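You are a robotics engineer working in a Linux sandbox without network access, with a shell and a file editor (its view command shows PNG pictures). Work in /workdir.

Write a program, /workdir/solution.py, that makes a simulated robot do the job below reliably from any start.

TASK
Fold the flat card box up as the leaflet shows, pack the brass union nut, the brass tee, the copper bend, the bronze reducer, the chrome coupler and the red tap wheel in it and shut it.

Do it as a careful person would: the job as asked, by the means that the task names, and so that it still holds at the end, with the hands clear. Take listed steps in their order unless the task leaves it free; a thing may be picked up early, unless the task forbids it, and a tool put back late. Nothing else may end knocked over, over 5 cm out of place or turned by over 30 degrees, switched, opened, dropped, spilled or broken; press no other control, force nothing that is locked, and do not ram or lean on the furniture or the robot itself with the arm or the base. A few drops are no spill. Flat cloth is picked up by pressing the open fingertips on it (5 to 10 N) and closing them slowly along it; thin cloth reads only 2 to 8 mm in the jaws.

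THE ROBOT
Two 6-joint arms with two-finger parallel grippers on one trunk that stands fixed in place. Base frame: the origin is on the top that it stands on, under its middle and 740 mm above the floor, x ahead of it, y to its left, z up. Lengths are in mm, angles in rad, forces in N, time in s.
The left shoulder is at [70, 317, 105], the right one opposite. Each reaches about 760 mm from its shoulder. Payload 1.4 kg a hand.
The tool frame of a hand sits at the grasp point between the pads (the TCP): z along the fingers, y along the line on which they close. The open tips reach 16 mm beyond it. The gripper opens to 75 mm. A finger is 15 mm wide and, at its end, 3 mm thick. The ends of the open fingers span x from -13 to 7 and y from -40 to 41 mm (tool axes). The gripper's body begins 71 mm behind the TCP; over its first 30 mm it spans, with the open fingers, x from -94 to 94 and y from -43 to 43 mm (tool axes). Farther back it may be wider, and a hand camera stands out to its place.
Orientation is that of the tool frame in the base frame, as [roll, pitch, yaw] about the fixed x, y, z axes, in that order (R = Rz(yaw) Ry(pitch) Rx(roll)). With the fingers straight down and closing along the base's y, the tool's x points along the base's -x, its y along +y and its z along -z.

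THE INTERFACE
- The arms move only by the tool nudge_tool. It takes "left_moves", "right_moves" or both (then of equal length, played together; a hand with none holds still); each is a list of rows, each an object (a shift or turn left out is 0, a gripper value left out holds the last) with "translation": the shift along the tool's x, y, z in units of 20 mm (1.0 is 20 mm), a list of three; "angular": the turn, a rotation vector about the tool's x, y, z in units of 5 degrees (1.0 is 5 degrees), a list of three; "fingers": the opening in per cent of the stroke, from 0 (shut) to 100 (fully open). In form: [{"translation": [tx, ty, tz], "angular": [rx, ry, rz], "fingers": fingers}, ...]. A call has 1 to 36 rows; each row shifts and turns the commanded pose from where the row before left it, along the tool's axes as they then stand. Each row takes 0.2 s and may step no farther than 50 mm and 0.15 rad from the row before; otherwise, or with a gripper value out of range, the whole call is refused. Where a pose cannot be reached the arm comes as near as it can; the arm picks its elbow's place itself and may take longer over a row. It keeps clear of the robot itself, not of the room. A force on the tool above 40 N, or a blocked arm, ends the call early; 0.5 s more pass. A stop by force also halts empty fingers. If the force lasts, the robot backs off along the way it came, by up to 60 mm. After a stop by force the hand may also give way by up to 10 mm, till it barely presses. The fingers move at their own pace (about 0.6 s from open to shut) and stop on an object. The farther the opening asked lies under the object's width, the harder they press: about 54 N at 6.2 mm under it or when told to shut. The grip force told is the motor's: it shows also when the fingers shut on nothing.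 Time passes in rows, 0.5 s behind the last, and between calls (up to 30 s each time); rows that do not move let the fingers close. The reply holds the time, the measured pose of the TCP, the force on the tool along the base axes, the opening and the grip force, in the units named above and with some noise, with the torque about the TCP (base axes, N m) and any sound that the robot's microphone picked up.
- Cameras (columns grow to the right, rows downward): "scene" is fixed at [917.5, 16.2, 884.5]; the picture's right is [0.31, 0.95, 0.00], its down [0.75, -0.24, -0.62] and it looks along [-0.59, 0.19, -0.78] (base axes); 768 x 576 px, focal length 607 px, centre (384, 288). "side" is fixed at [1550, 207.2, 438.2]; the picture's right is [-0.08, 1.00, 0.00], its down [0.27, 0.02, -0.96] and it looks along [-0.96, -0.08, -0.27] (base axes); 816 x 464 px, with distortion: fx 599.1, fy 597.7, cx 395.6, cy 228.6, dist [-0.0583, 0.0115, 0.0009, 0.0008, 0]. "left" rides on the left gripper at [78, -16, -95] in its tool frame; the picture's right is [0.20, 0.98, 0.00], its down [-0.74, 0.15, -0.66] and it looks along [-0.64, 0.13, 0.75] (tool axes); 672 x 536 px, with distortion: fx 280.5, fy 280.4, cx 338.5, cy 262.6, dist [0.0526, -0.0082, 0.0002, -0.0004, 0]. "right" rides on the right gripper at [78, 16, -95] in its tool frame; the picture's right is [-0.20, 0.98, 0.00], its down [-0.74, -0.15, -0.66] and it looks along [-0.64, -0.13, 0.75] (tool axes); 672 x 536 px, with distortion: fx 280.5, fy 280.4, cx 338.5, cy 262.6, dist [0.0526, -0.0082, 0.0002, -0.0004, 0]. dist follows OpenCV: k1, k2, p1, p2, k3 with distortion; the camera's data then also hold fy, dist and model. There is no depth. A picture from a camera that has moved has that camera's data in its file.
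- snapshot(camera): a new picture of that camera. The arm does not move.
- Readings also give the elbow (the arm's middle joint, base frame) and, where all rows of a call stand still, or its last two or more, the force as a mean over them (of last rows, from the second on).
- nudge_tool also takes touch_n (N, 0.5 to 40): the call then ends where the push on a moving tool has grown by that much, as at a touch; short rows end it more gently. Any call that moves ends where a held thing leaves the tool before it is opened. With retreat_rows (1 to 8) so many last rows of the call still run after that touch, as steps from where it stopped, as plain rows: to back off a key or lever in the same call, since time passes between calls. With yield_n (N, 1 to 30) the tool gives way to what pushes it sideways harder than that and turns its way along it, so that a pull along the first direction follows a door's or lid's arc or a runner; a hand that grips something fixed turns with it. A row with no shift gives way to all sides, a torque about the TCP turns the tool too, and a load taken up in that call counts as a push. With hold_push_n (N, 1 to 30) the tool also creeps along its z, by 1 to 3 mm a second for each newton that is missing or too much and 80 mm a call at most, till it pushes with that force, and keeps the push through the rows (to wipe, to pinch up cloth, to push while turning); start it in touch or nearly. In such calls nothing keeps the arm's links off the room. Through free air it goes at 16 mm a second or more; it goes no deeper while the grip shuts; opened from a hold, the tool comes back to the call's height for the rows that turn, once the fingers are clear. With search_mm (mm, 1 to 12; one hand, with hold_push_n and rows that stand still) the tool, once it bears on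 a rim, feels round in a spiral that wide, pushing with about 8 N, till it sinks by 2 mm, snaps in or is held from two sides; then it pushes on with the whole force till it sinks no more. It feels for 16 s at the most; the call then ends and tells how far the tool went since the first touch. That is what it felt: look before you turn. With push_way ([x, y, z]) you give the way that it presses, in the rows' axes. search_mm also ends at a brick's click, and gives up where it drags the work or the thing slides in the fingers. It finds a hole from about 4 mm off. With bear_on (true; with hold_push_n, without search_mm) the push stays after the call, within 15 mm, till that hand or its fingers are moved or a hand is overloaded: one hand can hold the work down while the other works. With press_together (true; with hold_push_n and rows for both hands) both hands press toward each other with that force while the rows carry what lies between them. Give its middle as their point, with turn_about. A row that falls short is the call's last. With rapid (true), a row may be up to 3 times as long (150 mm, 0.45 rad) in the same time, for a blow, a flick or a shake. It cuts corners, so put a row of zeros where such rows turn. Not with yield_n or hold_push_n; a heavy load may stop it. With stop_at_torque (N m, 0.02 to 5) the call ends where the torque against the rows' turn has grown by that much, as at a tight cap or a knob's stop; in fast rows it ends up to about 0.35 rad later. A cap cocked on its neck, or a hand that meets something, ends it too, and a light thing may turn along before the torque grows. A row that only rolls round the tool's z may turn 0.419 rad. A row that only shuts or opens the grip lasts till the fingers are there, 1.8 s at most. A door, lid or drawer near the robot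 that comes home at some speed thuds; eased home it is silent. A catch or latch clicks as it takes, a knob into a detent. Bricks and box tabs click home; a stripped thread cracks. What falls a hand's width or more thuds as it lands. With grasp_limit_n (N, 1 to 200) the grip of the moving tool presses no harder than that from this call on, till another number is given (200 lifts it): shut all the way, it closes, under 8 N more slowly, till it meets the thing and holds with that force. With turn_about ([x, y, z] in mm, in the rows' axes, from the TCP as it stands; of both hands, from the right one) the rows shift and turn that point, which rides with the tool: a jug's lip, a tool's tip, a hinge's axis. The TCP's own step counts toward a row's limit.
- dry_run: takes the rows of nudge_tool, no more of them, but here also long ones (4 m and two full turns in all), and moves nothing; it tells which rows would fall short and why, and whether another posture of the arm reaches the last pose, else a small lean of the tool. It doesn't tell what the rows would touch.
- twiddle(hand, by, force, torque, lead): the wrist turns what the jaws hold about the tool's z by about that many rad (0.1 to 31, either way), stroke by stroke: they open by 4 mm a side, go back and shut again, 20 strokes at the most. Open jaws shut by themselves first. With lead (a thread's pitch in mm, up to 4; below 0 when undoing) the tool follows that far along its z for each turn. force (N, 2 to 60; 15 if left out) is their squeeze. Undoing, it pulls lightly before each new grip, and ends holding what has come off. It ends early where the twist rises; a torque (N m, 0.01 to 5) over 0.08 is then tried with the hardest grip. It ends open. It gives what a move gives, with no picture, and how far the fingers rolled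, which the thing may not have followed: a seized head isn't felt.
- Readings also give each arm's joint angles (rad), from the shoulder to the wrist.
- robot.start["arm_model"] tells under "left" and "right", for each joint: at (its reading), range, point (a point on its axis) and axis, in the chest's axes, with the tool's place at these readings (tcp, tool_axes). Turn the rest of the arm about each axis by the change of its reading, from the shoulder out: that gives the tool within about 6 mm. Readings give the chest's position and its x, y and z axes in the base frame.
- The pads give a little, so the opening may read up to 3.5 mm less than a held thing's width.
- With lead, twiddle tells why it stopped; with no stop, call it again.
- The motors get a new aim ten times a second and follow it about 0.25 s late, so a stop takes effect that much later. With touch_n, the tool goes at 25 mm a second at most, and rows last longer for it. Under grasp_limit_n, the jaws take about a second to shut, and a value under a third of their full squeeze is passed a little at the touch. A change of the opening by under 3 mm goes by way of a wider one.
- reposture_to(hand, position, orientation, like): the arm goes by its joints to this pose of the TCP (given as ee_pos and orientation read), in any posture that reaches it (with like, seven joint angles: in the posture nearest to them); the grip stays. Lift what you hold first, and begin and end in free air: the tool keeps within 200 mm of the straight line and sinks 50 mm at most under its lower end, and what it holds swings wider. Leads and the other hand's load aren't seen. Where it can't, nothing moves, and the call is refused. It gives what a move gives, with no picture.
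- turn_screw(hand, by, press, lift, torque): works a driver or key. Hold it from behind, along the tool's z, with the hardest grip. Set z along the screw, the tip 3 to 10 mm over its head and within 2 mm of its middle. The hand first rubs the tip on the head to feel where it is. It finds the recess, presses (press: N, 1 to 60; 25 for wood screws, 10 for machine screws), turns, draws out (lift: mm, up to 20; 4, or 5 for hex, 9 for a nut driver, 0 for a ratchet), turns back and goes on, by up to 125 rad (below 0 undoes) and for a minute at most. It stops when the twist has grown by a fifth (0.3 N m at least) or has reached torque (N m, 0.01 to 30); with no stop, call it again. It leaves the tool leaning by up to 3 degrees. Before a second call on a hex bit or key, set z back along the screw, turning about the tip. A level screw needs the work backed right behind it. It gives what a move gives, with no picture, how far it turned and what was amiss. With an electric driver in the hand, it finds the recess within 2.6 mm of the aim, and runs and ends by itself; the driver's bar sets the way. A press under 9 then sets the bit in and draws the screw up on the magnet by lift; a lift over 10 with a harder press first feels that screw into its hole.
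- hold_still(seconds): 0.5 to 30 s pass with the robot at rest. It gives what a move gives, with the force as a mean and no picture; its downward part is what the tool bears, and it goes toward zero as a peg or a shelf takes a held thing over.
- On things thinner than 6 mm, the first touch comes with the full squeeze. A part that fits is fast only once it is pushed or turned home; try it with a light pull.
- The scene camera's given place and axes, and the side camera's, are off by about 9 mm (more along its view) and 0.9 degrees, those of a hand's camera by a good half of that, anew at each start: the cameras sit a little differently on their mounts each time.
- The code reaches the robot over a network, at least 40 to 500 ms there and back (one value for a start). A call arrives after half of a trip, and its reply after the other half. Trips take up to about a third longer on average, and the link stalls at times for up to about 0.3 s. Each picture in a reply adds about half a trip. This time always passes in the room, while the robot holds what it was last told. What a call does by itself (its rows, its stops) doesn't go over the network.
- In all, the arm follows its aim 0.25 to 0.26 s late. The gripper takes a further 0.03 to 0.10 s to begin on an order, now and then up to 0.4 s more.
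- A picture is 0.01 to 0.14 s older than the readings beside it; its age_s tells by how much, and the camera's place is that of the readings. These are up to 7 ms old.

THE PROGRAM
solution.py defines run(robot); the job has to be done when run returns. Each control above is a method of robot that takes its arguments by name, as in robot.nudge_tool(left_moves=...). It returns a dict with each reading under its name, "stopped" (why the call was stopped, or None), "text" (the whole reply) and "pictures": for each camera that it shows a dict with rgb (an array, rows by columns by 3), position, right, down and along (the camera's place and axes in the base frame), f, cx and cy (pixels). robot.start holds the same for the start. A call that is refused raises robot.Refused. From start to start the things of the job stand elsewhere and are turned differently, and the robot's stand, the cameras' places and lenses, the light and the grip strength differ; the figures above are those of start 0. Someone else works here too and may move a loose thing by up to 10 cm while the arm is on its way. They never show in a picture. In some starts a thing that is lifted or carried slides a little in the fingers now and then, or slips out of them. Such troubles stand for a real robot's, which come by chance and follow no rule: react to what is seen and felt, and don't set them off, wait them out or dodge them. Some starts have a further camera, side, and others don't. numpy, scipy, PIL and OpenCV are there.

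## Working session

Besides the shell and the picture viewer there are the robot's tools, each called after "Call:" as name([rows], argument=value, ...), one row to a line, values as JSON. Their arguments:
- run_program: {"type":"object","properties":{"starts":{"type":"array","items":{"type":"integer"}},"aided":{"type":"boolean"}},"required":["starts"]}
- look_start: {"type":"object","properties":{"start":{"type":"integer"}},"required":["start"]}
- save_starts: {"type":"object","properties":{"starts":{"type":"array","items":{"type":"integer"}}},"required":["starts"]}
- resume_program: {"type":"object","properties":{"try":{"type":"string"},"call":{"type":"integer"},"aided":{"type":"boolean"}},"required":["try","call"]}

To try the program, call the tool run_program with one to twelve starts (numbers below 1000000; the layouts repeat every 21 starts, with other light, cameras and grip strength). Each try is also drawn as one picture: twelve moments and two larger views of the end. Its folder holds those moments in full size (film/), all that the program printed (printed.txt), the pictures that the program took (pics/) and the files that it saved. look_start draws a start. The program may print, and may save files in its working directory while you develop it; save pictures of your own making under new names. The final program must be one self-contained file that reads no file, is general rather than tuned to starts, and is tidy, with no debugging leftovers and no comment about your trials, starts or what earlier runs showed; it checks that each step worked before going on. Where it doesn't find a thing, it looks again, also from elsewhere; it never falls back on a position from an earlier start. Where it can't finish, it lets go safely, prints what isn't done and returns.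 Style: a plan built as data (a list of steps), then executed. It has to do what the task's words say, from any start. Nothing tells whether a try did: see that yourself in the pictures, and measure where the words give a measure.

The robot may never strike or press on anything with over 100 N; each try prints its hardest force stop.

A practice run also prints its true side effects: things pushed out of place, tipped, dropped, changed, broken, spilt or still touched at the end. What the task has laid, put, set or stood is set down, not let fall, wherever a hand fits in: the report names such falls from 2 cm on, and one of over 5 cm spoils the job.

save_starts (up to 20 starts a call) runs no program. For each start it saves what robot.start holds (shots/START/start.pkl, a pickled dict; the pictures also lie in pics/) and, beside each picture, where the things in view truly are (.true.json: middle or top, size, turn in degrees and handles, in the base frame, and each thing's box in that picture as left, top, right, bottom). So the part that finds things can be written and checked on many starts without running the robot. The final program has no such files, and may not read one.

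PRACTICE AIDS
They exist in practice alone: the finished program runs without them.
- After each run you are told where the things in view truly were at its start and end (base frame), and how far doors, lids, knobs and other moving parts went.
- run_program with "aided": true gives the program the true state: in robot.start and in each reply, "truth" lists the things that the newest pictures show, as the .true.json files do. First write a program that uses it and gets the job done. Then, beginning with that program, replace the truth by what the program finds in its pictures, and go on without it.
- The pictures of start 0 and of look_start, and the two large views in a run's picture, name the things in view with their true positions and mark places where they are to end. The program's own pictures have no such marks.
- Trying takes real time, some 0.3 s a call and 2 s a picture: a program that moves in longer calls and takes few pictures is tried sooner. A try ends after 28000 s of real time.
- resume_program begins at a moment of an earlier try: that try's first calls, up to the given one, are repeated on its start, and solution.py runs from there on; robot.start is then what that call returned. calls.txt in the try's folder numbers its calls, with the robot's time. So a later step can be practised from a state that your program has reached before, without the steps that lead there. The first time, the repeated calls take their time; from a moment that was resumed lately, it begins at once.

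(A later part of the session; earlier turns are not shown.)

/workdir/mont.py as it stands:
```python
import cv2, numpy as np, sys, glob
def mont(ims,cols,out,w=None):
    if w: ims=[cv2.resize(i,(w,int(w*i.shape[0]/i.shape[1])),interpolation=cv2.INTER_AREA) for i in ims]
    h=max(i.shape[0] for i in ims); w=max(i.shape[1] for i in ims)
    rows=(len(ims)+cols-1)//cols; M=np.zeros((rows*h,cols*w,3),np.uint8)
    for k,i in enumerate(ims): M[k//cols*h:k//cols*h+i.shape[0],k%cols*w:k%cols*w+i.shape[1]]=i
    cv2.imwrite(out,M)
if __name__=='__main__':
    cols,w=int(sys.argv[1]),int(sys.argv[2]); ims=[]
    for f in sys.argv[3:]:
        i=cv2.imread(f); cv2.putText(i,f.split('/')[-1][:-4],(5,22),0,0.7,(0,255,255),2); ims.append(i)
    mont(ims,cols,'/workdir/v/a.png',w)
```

View /workdir/runs/101_start5049/film.png

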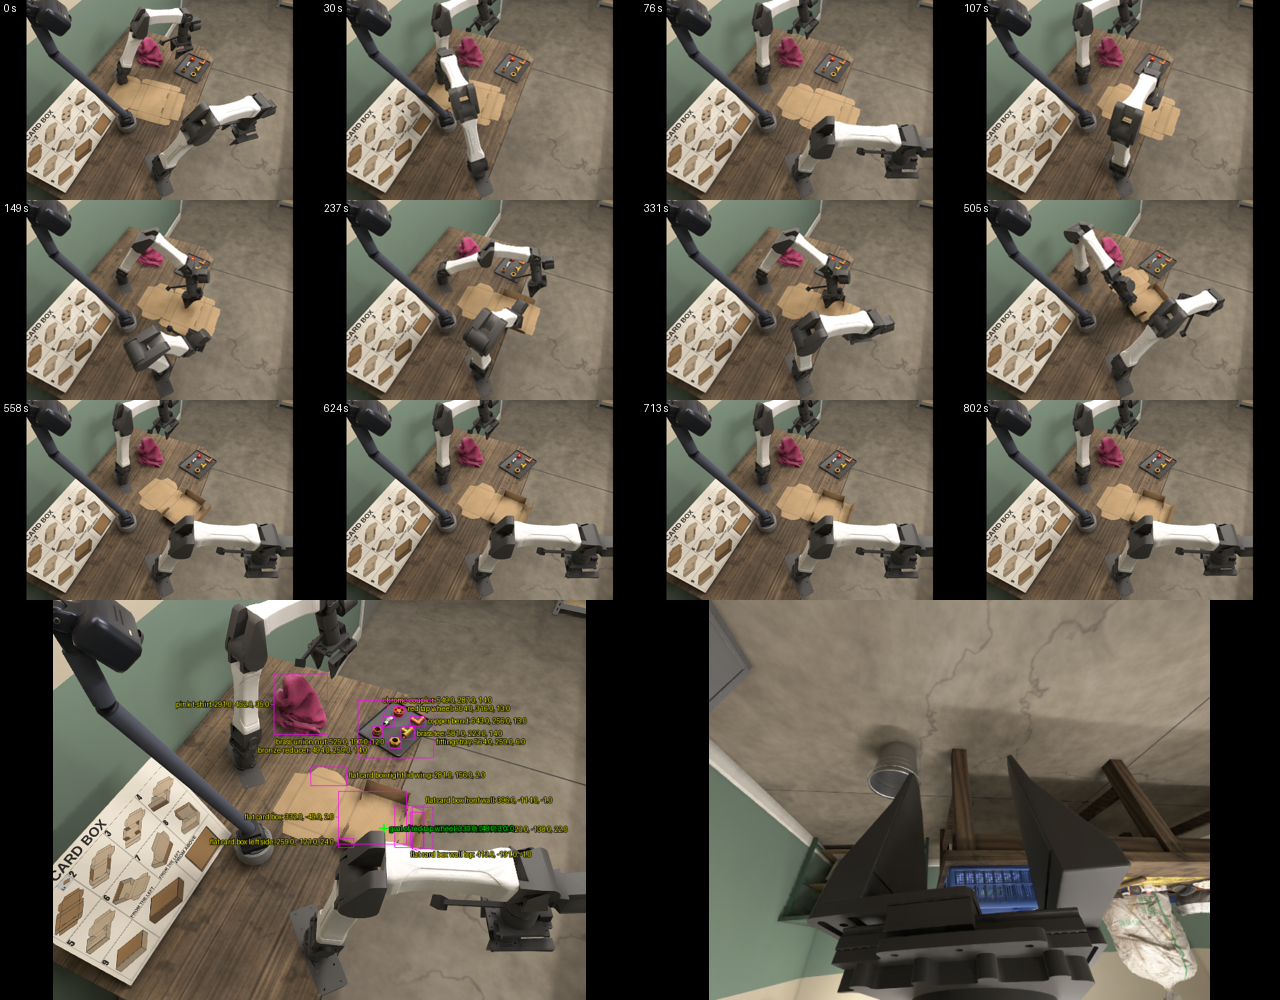

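```bash
cd /workdir; P=runs/101_start5049/pics; python3 mont.py 3 560 $P/260_right.png $P/279_right.png $P/281_right.png $P/353_left.png $P/354_right.png $(ls runs/101_start5048/pics/2[67]*_right.png | tail -1); for d in runs/100_* runs/101_* runs/097_*; do echo -n "${d:5} "; awk '$1>215 && $1<285 {printf "%s", substr($4,1,1)}' $d/calls.txt; echo; done
```

```text
100_start5035 nssnnnnnnnnnnnnnnnhnnsnnnnnnnnnnnnhnnsnnnsnnnnnhnnsnnnnnhnrrnnhnnnsns
100_start5036 nnnnhnnsnnnnnhnrrnnhnnnsnsnnnnnnnhnnnhnnnnhnnnnnhnnsnnsnsnnnssnnnnnhn
100_start5037 nnnnnhnnsnnnnnhnrrnnhnnnsnsnnnnnnnhnnnnhnnnhnnnnhnnnnnhnnnnnhnnsnnsns
100_start5038 nnsnnnsnnnnnhnnsnnnnnhnrrnnhnnnsnsnrnnnnnnhnnnhnnnnhnnnnnhnnnnnhnnsnn
100_start5039 snnnnnhnnsnnnnnhnrrnnhnnnsnsnnnnnnnhnnnhnnnnhnnnnnhnnnnnhnnsnnsnsnnns
100_start5040 nnhnnsnnnnnhnrrnnhnnnsnsnnnnnnnhnnnhnnnnhnnnnnhnnnnnhnnsnnsnsnnnssnnn
100_start5041 nnnnnhnnsnnnnnhnrrnnhnnnsnsnnnnnnnhnnnnhnnnnnnssnnnnnnnnhnnnhnnnnhnnn
100_start5042 nnnnhnnsnnnnnhnrrnnhnnnsnsnnnnnnnhnnnhnnnnhnnnnnhnnnnnhnnsnnsnsnnnssn
100_start5050 snnnnnhnnsnnnnnhnrrnnhnnnsnssnnnnnnnhnnnnhnnnhnnnnhnnnnnhnnnnnhnnsnns
101_start5043 nnnnhnnsnnnnnhnrrnnhnnnsnsnnnnnnnhnnnhnnnnhnnnnnhnnsnnsnsnnnssnnnnnhn
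101_start5044 nsnnnnnhnrrnnhnnnsnsnnnnnnnhnnnhnnnnhnnnnnhnnsnnsnsnnnssnnnnnhnssnnnn
101_start5045 nnnnnhnnsnnnnnhnhnrrnnnnsnsnnnnnnnrrnnhnnnhnnnnhnnnnnhnnnnnhnnsnnsnsn
101_start5047 nhnnsnnnsnnnnnhnnsnnnnnhnhnnnsnsnnnnnnnhnnnhnnnnhnnnnnhnnsnnsnsnnnssn
101_start5048 nnsnnnsnnnnnhnnsnnnnnhnhnrrnnnnsnnnnnnnhnnnhnnnnhnnnnnhnnsnnsnrsnnnss
101_start5049 nnnnhnnsnnrnnnhnrrnnhnnnsnsnnnnnnnhnnnnrrnnhnnnrrnnhnnrrnnnnhnrrnnnnn
101_start5051 hnnsnnnnnhnrrnnhnnnsnsnnnnnnnhnnnnrrnnhnnnhnnnnhnnnnnhnnsnnsnrsnnnssn
101_start5052 snnnsnnnnnhnnsnnnnnhnrrnnhnnnsnsnnnnnnnhnnnhnnnnhnnnnnhnnsnnsnsnnnssn
101_start5053 nnsnnnsnnnnnhnnsnnnnnhnrrnnhnnnsnsnnnnnnnhnnnhnnnnhnnnnnhnnsnnsnsnnns
097_start5027 nnsnnnsnnnnnhnnsnnnnnhnrrnnhnnnsnsnnnnnnnhnnnhnnnnhnnnnnhnnsnnsnsnnns
097_start5028 nnnnhnnsnnnnnhnhnnnsnsnnnnnnnhnnnhnnnnhnnnnnhnnsnnsnsnnnssnnnnnhnssnn
097_start5029 nnnnhnnsnnnnnhnrrnnhnnnsnsnnnnnnnhnnnnhnnnhnnnnhnnnnnhnnsnnnnnnnhnnnn
097_start5030 nnnnnhnnsnnnnnhnrrnnhnnnsnsnnnnnnnhnnnhnnnnhnnnnnhnnsnnsnsnnnssnnnnnh
097_start5031 snnnsnnnnnhnnsnnnnnhnrrnnhnnnsnsnnnnnnnhnnnhnnnnhnnnnnhnnsnnsnsnnnssn
097_start5032 nsnnnsnnnnnhnnsnnnnnhnrrnnhnnnsnsnnnnnnnhnnnnhnnnhnnnnhnnnnnhnnsnnsns
097_start5033 nnsnnnsnnnnnhnnsnnnnnhnrrnnrrnnhnnnsnsnnnnnnnhnnnnhnnnhnnnnhnnnnnhnns
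097_start5034 nnnnnhnnsnnnnnhnhnrrnnnnsnnnnnnnhnnnhnnnnhnnnnnhnnsnnsnsnnnssnnnnnhns
097_start5046 nsnnnsnnnnnhnnsnnnnnhnrrnnhnnnsnsnnnnnnnhnnnhnnnnhnnnnnhnnsnnsnsnnnss
```

View /workdir/v/a.png

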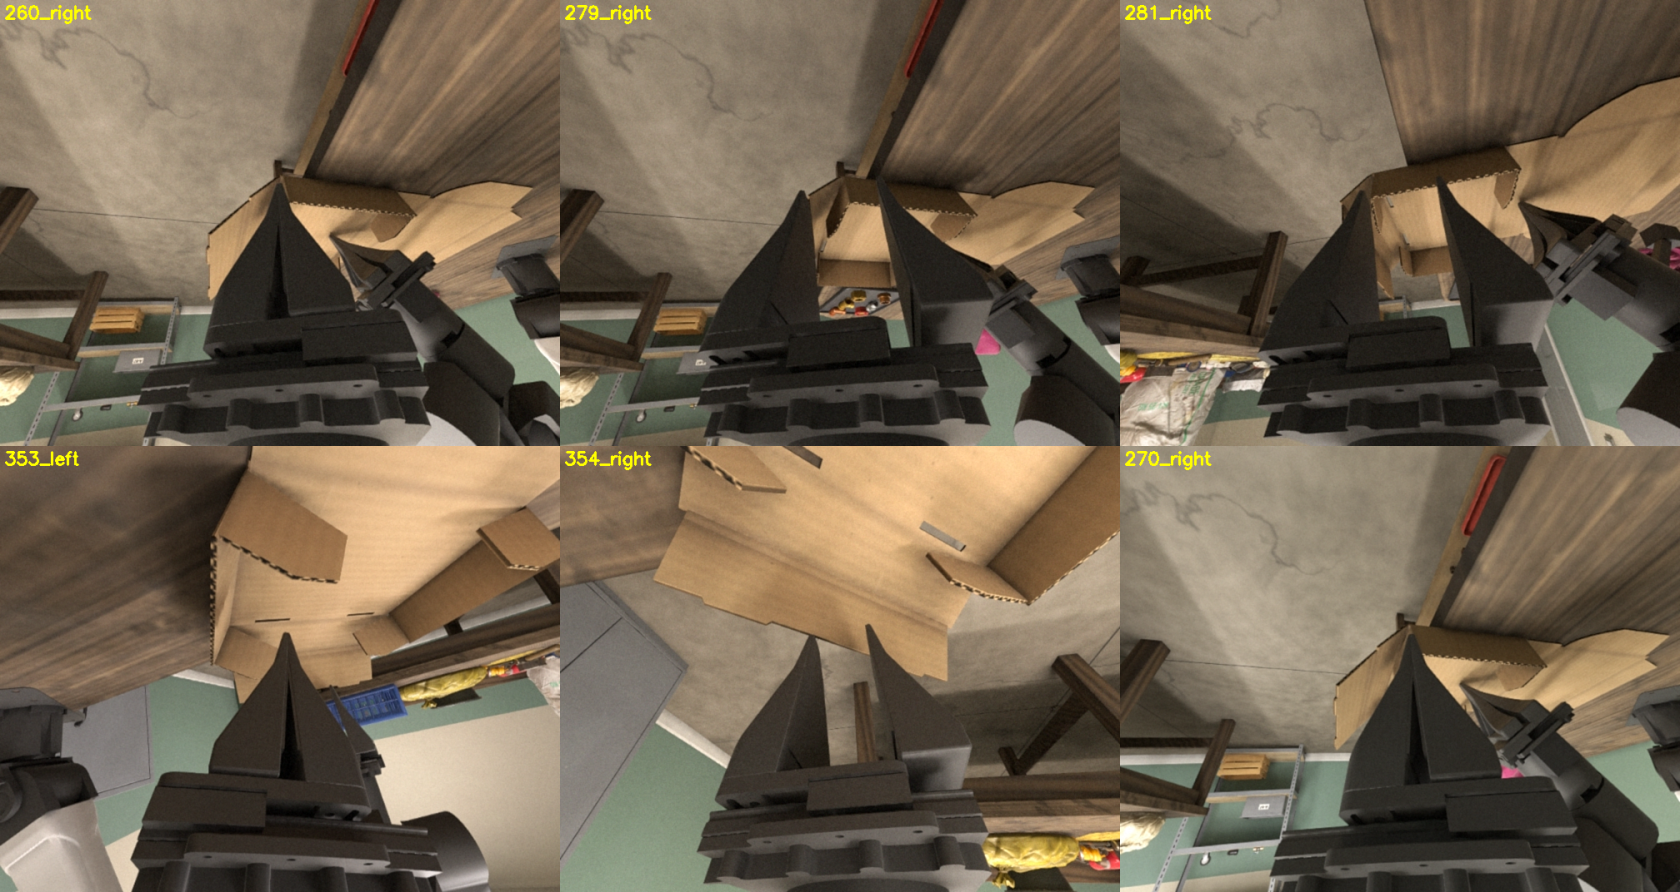

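```bash
cd /workdir; cmp solution.py prog_100.py && echo same; wc -l solution.py; ls -d runs/* tries/* 2>/dev/null | tail -15; ls | head -100; cat mont.py
```

```text
same
1975 solution.py
runs/100_start5038
runs/100_start5039
runs/100_start5040
runs/100_start5041
runs/100_start5042
runs/100_start5050
runs/101_start5043
runs/101_start5044
runs/101_start5045
runs/101_start5047
runs/101_start5048
runs/101_start5049
runs/101_start5051
runs/101_start5052
runs/101_start5053
__pycache__
a1.py
boxm.py
build.py
c1.pkl
c1.py
c2.pkl
c2.py
c3.py
c4.py
clicks.py
col.py
dev.py
drift.py
dry.py
e1.py
e2.py
e3.py
e_room.py
e_veto.py
ed.py
ex.py
ex_good.py
f1.py
f10.py
f11.py
f12.py
f2.py
f3.py
f4.py
f5.py
f6.py
f7.py
f8.py
f9.py
fit0.py
fit1.py
full.py
g1.py
g2.py
g3.py
g4.py
g5.py
geo.py
h1.py
hv.py
iv.py
jumps.py
lagmax.py
lo.py
locstat.py
ls1.py
lw.py
lw2.py
lw3.py
lw4.py
mont.py
mot.py
mot2.py
moved.py
off.py
off2.py
pickz.py
pics
pk.py
prog.py
prog_079.py
prog_082.py
prog_083.py
prog_084.py
prog_090.py
prog_092.py
prog_093.py
prog_094.py
prog_097.py
prog_100.py
replay.py
res.py
res_at.py
rr.py
runs
s1.py
s2.py
s3.py
s4.py
s5.py
s6.py
s7.py
s8.py
shots
show.py
showt.py
slide_stub.py
solution.py
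src
start0
sumr.py
sumt.py
t.py
import cv2, numpy as np, sys, glob
def mont(ims,cols,out,w=None):
    if w: ims=[cv2.resize(i,(w,int(w*i.shape[0]/i.shape[1])),interpolation=cv2.INTER_AREA) for i in ims]
    h=max(i.shape[0] for i in ims); w=max(i.shape[1] for i in ims)
    rows=(len(ims)+cols-1)//cols; M=np.zeros((rows*h,cols*w,3),np.uint8)
    for k,i in enumerate(ims): M[k//cols*h:k//cols*h+i.shape[0],k%cols*w:k%cols*w+i.shape[1]]=i
    cv2.imwrite(out,M)
if __name__=='__main__':
    cols,w=int(sys.argv[1]),int(sys.argv[2]); ims=[]
    for f in sys.argv[3:]:
        i=cv2.imread(f); cv2.putText(i,f.split('/')[-1][:-4],(5,22),0,0.7,(0,255,255),2); ims.append(i)
    mont(ims,cols,'/workdir/v/a.png',w)
```

```bash
cd /workdir; ls runs/101_start5043 runs/101_start5043/film; python3 - <<'E'
import cv2,glob,mont
ims=[]
for d in sorted(glob.glob('runs/101_*')):
    f=sorted(glob.glob(d+'/film/*'))[-1]
    i=cv2.imread(f); cv2.putText(i,d[-4:],(5,40),0,1.2,(0,255,255),3); ims.append(i); print(f)
mont.mont(ims,3,'v/a.png',640)
E
for d in runs/101_*; do echo $d; tail -2 $d/printed.txt; done
```

```text
runs/101_start5043:
calls.txt
film
film.png
pics
printed.txt
solution.py

runs/101_start5043/film:
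00_0s.png
01_41s.png
02_85s.png
03_147s.png
04_231s.png
05_356s.png
06_491s.png
07_593s.png
08_681s.png
09_745s.png
10_857s.png
11_919s.png
runs/101_start5043/film/11_919s.png
runs/101_start5044/film/11_857s.png
runs/101_start5045/film/11_939s.png
runs/101_start5047/film/11_859s.png
runs/101_start5048/film/11_960s.png
runs/101_start5049/film/11_802s.png
runs/101_start5051/film/11_844s.png
runs/101_start5052/film/11_851s.png
runs/101_start5053/film/11_868s.png
runs/101_start5043
The box is folded, packed and shut.
runs/101_start5044
The box is folded, packed and shut.
runs/101_start5045
The box is folded, packed and shut.
runs/101_start5047
The box is folded, packed and shut.
runs/101_start5048
The box is folded, packed and shut.
runs/101_start5049
Not yet done: press its tabs into the slots.
Stopped, as the step 'press its tabs into the slots' does not work. Not done: press its tabs into the slots; raise the back wall and the lid; fold in the right wing; fold in the left wing; fold in the flap; set the right wing upright; set the left wing upright; raise the lid again; pack the brass union nut; pack the brass tee; pack the copper bend; pack the bronze reducer; pack the chrome coupler; pack the red tap wheel; see that all six are in the box; swing the lid over; tuck the flap in; press the lid home; take the hands away.
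runs/101_start5051
The box is folded, packed and shut.
runs/101_start5052
The box is folded, packed and shut.
runs/101_start5053
The box is folded, packed and shut.
```

View /workdir/v/a.png

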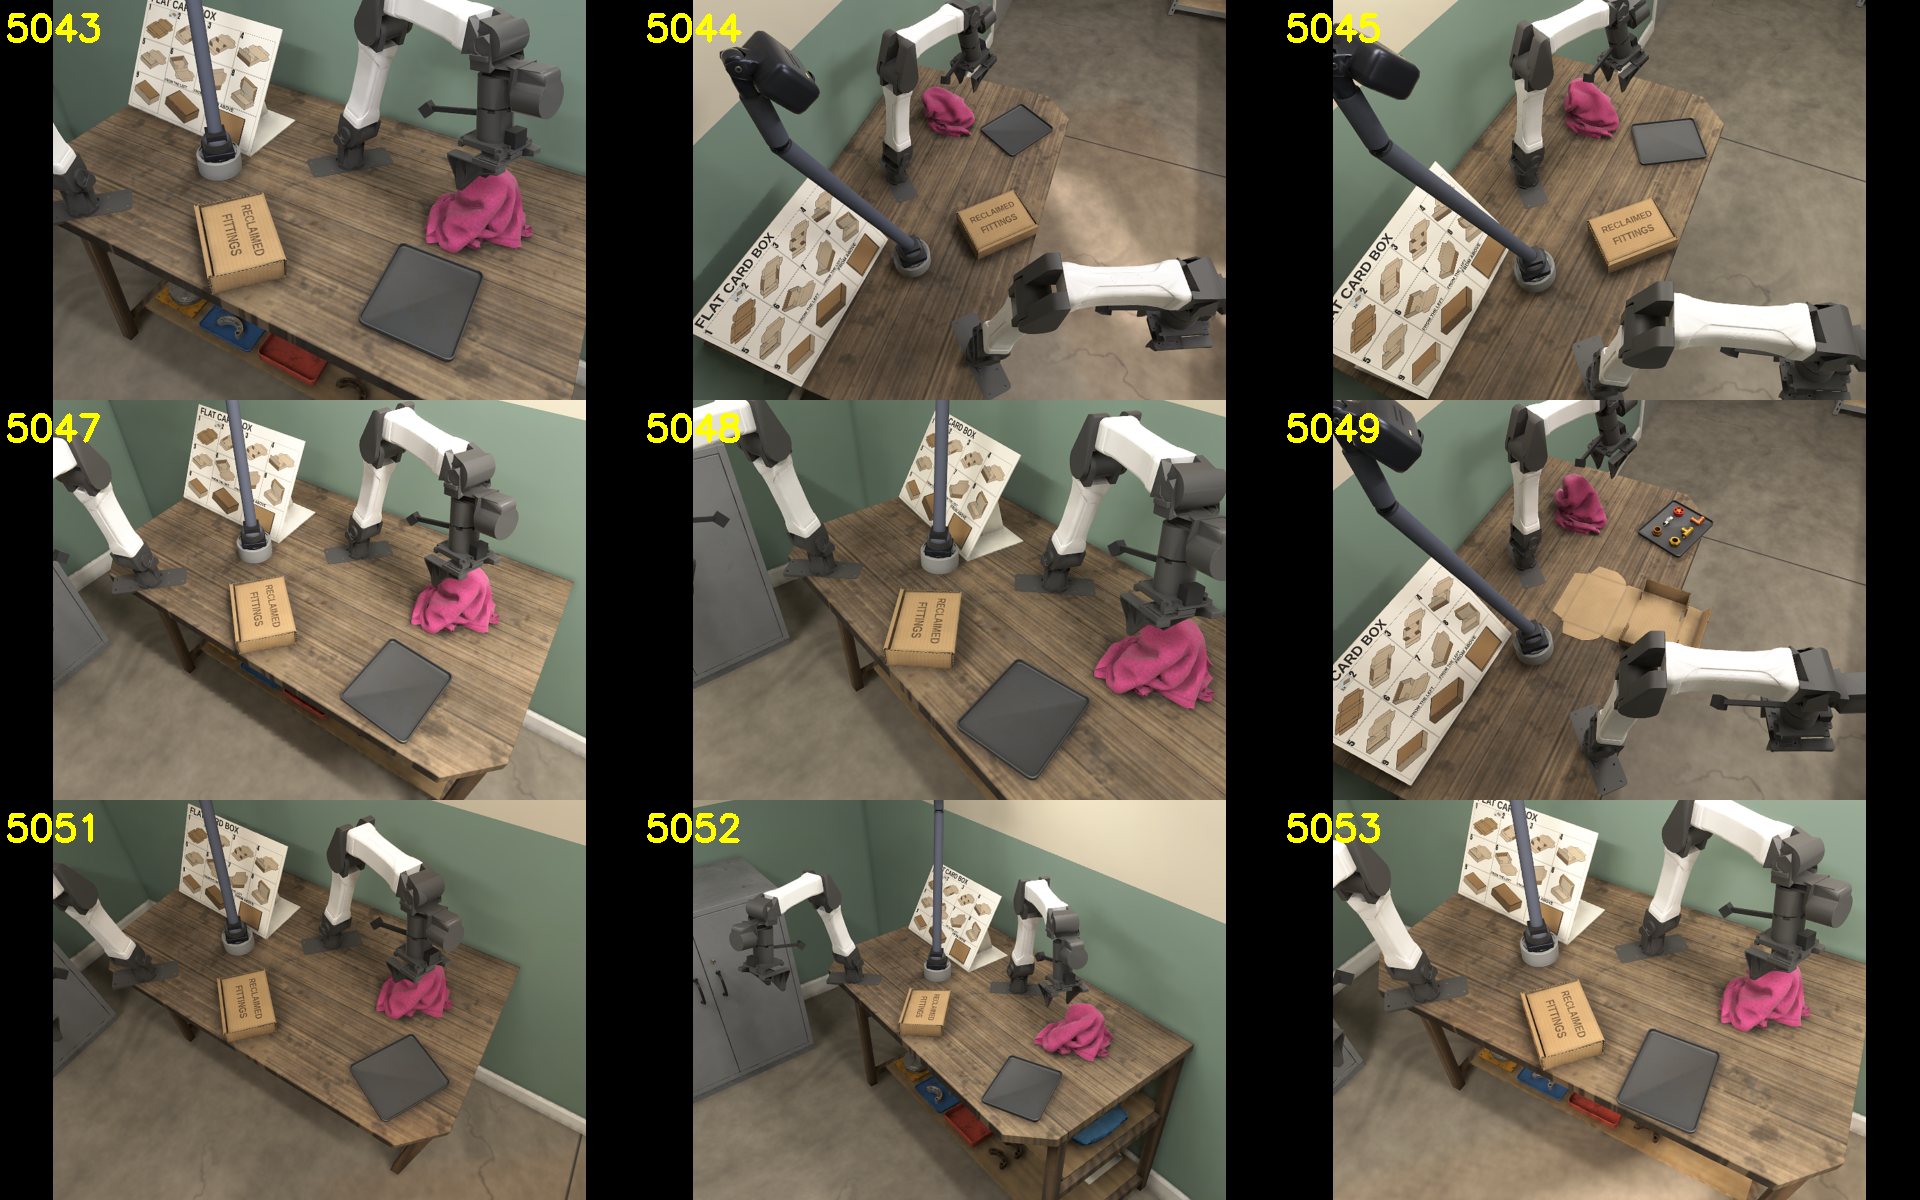

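```bash
cd /workdir; ls src; grep -n "^def \|^class \|    def " solution.py | sed -n 1,200p; cat runs/101_start5049/printed.txt
```

```text
a_core.py
b_box.py
c_sight.py
d_fittings.py
e_rig.py
f_blank.py
g_look.py
h_walls.py
i_lid.py
k_pack.py
l_shut.py
x_recover.py
y_plan.py
27:class Failed(Exception):
31:class GiveUp(Exception):
37:def sin(degrees):
41:def cos(degrees):
45:def unit(v):
50:def compass(way):
54:def bearing(v):
58:def wrap(angle, period=360):
62:def rotation(vector):
66:def rotation_vector(R):
74:def turn(axis, degrees):
78:def pose(position=(0, 0, 0), R=np.eye(3)):
84:def shift(x=0, y=0, z=0):
88:def planar(x, y, yaw):
92:def yaw_of(T):
96:def about(point, R):
100:def small_motion(x):
105:def apply(T, points):
109:def blend(A, B, t):
114:def strides(A, B, step, angle):
119:def upright(heading, pitch=0):
124:def leaning(heading, way, amount):
129:def pointing(z, x):
152:def reading(reply, hand):
157:def camera_pose(picture):
162:class Arm:
165:    def __init__(self, name, start):
180:    def chain(self, q):
188:    def weight_torque(self, q):
195:    def true_chain(self, q, errors=None):
200:    def tip(self, q, errors=None):
203:    def true_mount(self, errors=None):
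206:    def balls(self, q, width):
218:    def ideal_joints(self, T):
234:    def solve(self, T):
250:    def swing(self, start, end):
256:    def force_for(self, q, distance):
262:    def mind(self, q):
267:    def row(self, q, push):
286:def mirrored(outline):
290:def whole(right_half):
294:def pair(name, parent, hinge, axis, outline):
321:def panel_poses(angles):
332:def carried_by(name):
337:def within(outline, points):
346:def rim_of(name, spacing=4):
365:def card_points(angles):
371:def behind_card(points, eye, poses):
383:def visible_edges(view, frame, angles, panels=PANELS):
401:class View:
404:    def __init__(self, picture, camera, balls):
414:    def pixels(self, points, camera=None):
425:    def shows(self, points):
435:    def slope(self, blur):
442:    def edge_response(self, points, along, level, tolerance):
452:def sample(image, pixels):
456:def ramp(value, low, high):
460:def grid(*axes):
464:def placed(points, moves):
471:def find_box(views, frame, angles, reach, twist, panels=PANELS, finest=0.4):
498:def search_box(view, frame, angles):
504:def search_blank(view, centre):
521:def find_angle(views, frame, angles, name, likely):
540:def rough_camera(view, frame):
555:def find_camera(view, frame):
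573:        def misses(x):
585:def find_fingertips(arm, views):
602:def fit_arms(arms, sightings, placements):
607:    def unpack(x):
611:    def misses(errors, frames):
617:    def residuals(x):
626:def find_table(sightings, placements, arms):
665:def ring(hues, width, height):
670:def pipes(hues, ends, grasps, radius=8.5):
688:def blurred(image, mm):
692:def looks_like(rgb, seen, hues):
713:def stencil(cores, radius, ray):
721:def matches(fitting, likeness, corner, eye):
736:def find_fittings(view, frame, half, free):
762:def gap(balls, others):
766:class Rig:
769:    def __init__(self, robot):
779:    def joints(self, hand):
782:    def width(self, hand):
785:    def at(self, hand):
788:    def aim(self, hand):
791:    def balls(self, hand):
794:    def call(self, tool, **arguments):
801:    def wait(self, seconds):
804:    def view(self, camera):
818:    def command(self, hand, T):
825:    def resync(self):
830:    def play(self, paths, widths, squeeze=None):
860:    def move(self, step=30, angle=0.1, grip=None, squeeze=None, **ways):
876:    def follow(self, hand, stages, step, most):
887:    def grip(self, hand, width):
890:    def robot_gap(self, hand, balls):
895:    def crowding(self, hand, path, width, farthest_back=FARTHEST_BACK):
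909:    def travel(self, hand, goal, width):
933:    def lift_off(self, hand, height=60):
947:def looking_at(target, R, height):
953:def bearing_from(rig, hand, point):
958:def park(rig, hand, width=75):
964:def search_from_afar(rig):
972:def sight_blank(rig, hand, goal):
985:def sight_from_afar(rig):
994:def take_sightings(rig, looks):
1020:def survey(rig, middle):
1033:def find_blank(rig):
1047:def slide(rig, goal, pull):
1051:    def spot(hand, place, share=0):
1055:    def borne(hand, place):
1060:    def merit(place):
1080:def at_edge(rig, slack=1.0):
1085:def bring_to_edge(rig):
1099:def measured(rig):
1104:def measure_arms(rig):
1125:def firm_panels(angles):
1131:def scene_agrees(rig, frame):
1138:def locate(rig, views):
1154:def keep_track(rig, cameras):
1160:def look_from(rig, place):
1169:def creases_stand(rig, rounds, creases):
1196:def rays(way, angle):
1201:def let_go_of_card(rig):
1209:def hold_down(rig, hand, place, R, force):
1228:def raise_side(rig, side):
1232:    def stage(angle):
1255:def fold_ear(rig, side, end):
1259:    def stage(angle, height=None):
1284:def straighten_side(rig, side):
1292:def raise_front(rig):
1294:    def stage(angle):
1311:def hold_back_wall(rig):
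1316:def crease_wall_top(rig):
1318:    def stage(wall, slant, force=0, back=None):
1336:def astride_front(opening, height, force=0, lean=0):
1342:def roll_inner_wall(rig):
1346:    def stage(slant, wall, force):
1361:def fold_inner_wall(rig):
1389:def inner_wall_down(rig):
1398:def drag_inner_wall(rig):
1413:def refold_front(rig):
1422:def seat_tabs(rig):
1439:def tabs_clicked(rig):
1443:def front_locked(rig):
1456:def pinch_box(rig):
1476:def place_box(rig, place):
1494:def grasp_on_box(rig):
1499:def edgewise(point, way, flip):
1504:def lift_lid(rig, edge, top):
1508:    def lid(angle):
1511:    def tipped(angle):
1516:    def stage(angle, force=0, tip=0):
1534:def roll_tab(rig, name, grasp, lead, lowered, top, rest):
1538:    def stage(angle, wall=None):
1555:def crease_wing(rig, side):
1561:def crease_flap(rig):
1566:def press_wing(rig, side):
1570:    def astride(opening, height=4.2, force=0):
1592:def note_fittings(rig, view, frame, half):
1596:    def free(points):
1604:def in_the_box(rig, name):
1608:def look_into_box(rig, lookout):
1615:def search_for(rig, name):
1631:def hovering(tip, share=1.0):
1635:def grasp_for(rig, name):
1658:def pick_up(rig, name):
1688:def free_slots(rig):
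1695:def pack(rig, name):
1721:def packed(rig, names):
1733:def pack_the_rest(rig):
1750:def swung(angle):
1755:def hooking(angle):
1762:def pushing(angle, forward=0, moment=None, lift=0):
1771:def tucking(y, z, force=0):
1776:def lid_fit(rig, views, reach, twist):
1785:def lid_shows(rig, wanted):
1800:def swing_lid(rig):
1820:def bear_on_lid(rig):
1830:def tuck_flap(rig):
1843:def press_lid(rig):
1855:def back_off(rig):
1871:def let_go(rig):
1883:def clear_hands(rig):
1888:def hands_clear(rig):
1898:def doing(function, *arguments):
1902:def showing(places, creases):
1906:def side_steps(side):
1911:def ear_steps(side):
1949:def carry_out(rig, step):
1966:def run(robot):
Not yet done: press its tabs into the slots.
Trouble in the step 'press its tabs into the slots': the inner wall does not go down.
Trouble in the step 'press its tabs into the slots': the inner wall does not go down.
Not yet done: press its tabs into the slots.
Stopped, as the step 'press its tabs into the slots' does not work. Not done: press its tabs into the slots; raise the back wall and the lid; fold in the right wing; fold in the left wing; fold in the flap; set the right wing upright; set the left wing upright; raise the lid again; pack the brass union nut; pack the brass tee; pack the copper bend; pack the bronze reducer; pack the chrome coupler; pack the red tap wheel; see that all six are in the box; swing the lid over; tuck the flap in; press the lid home; take the hands away.
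```

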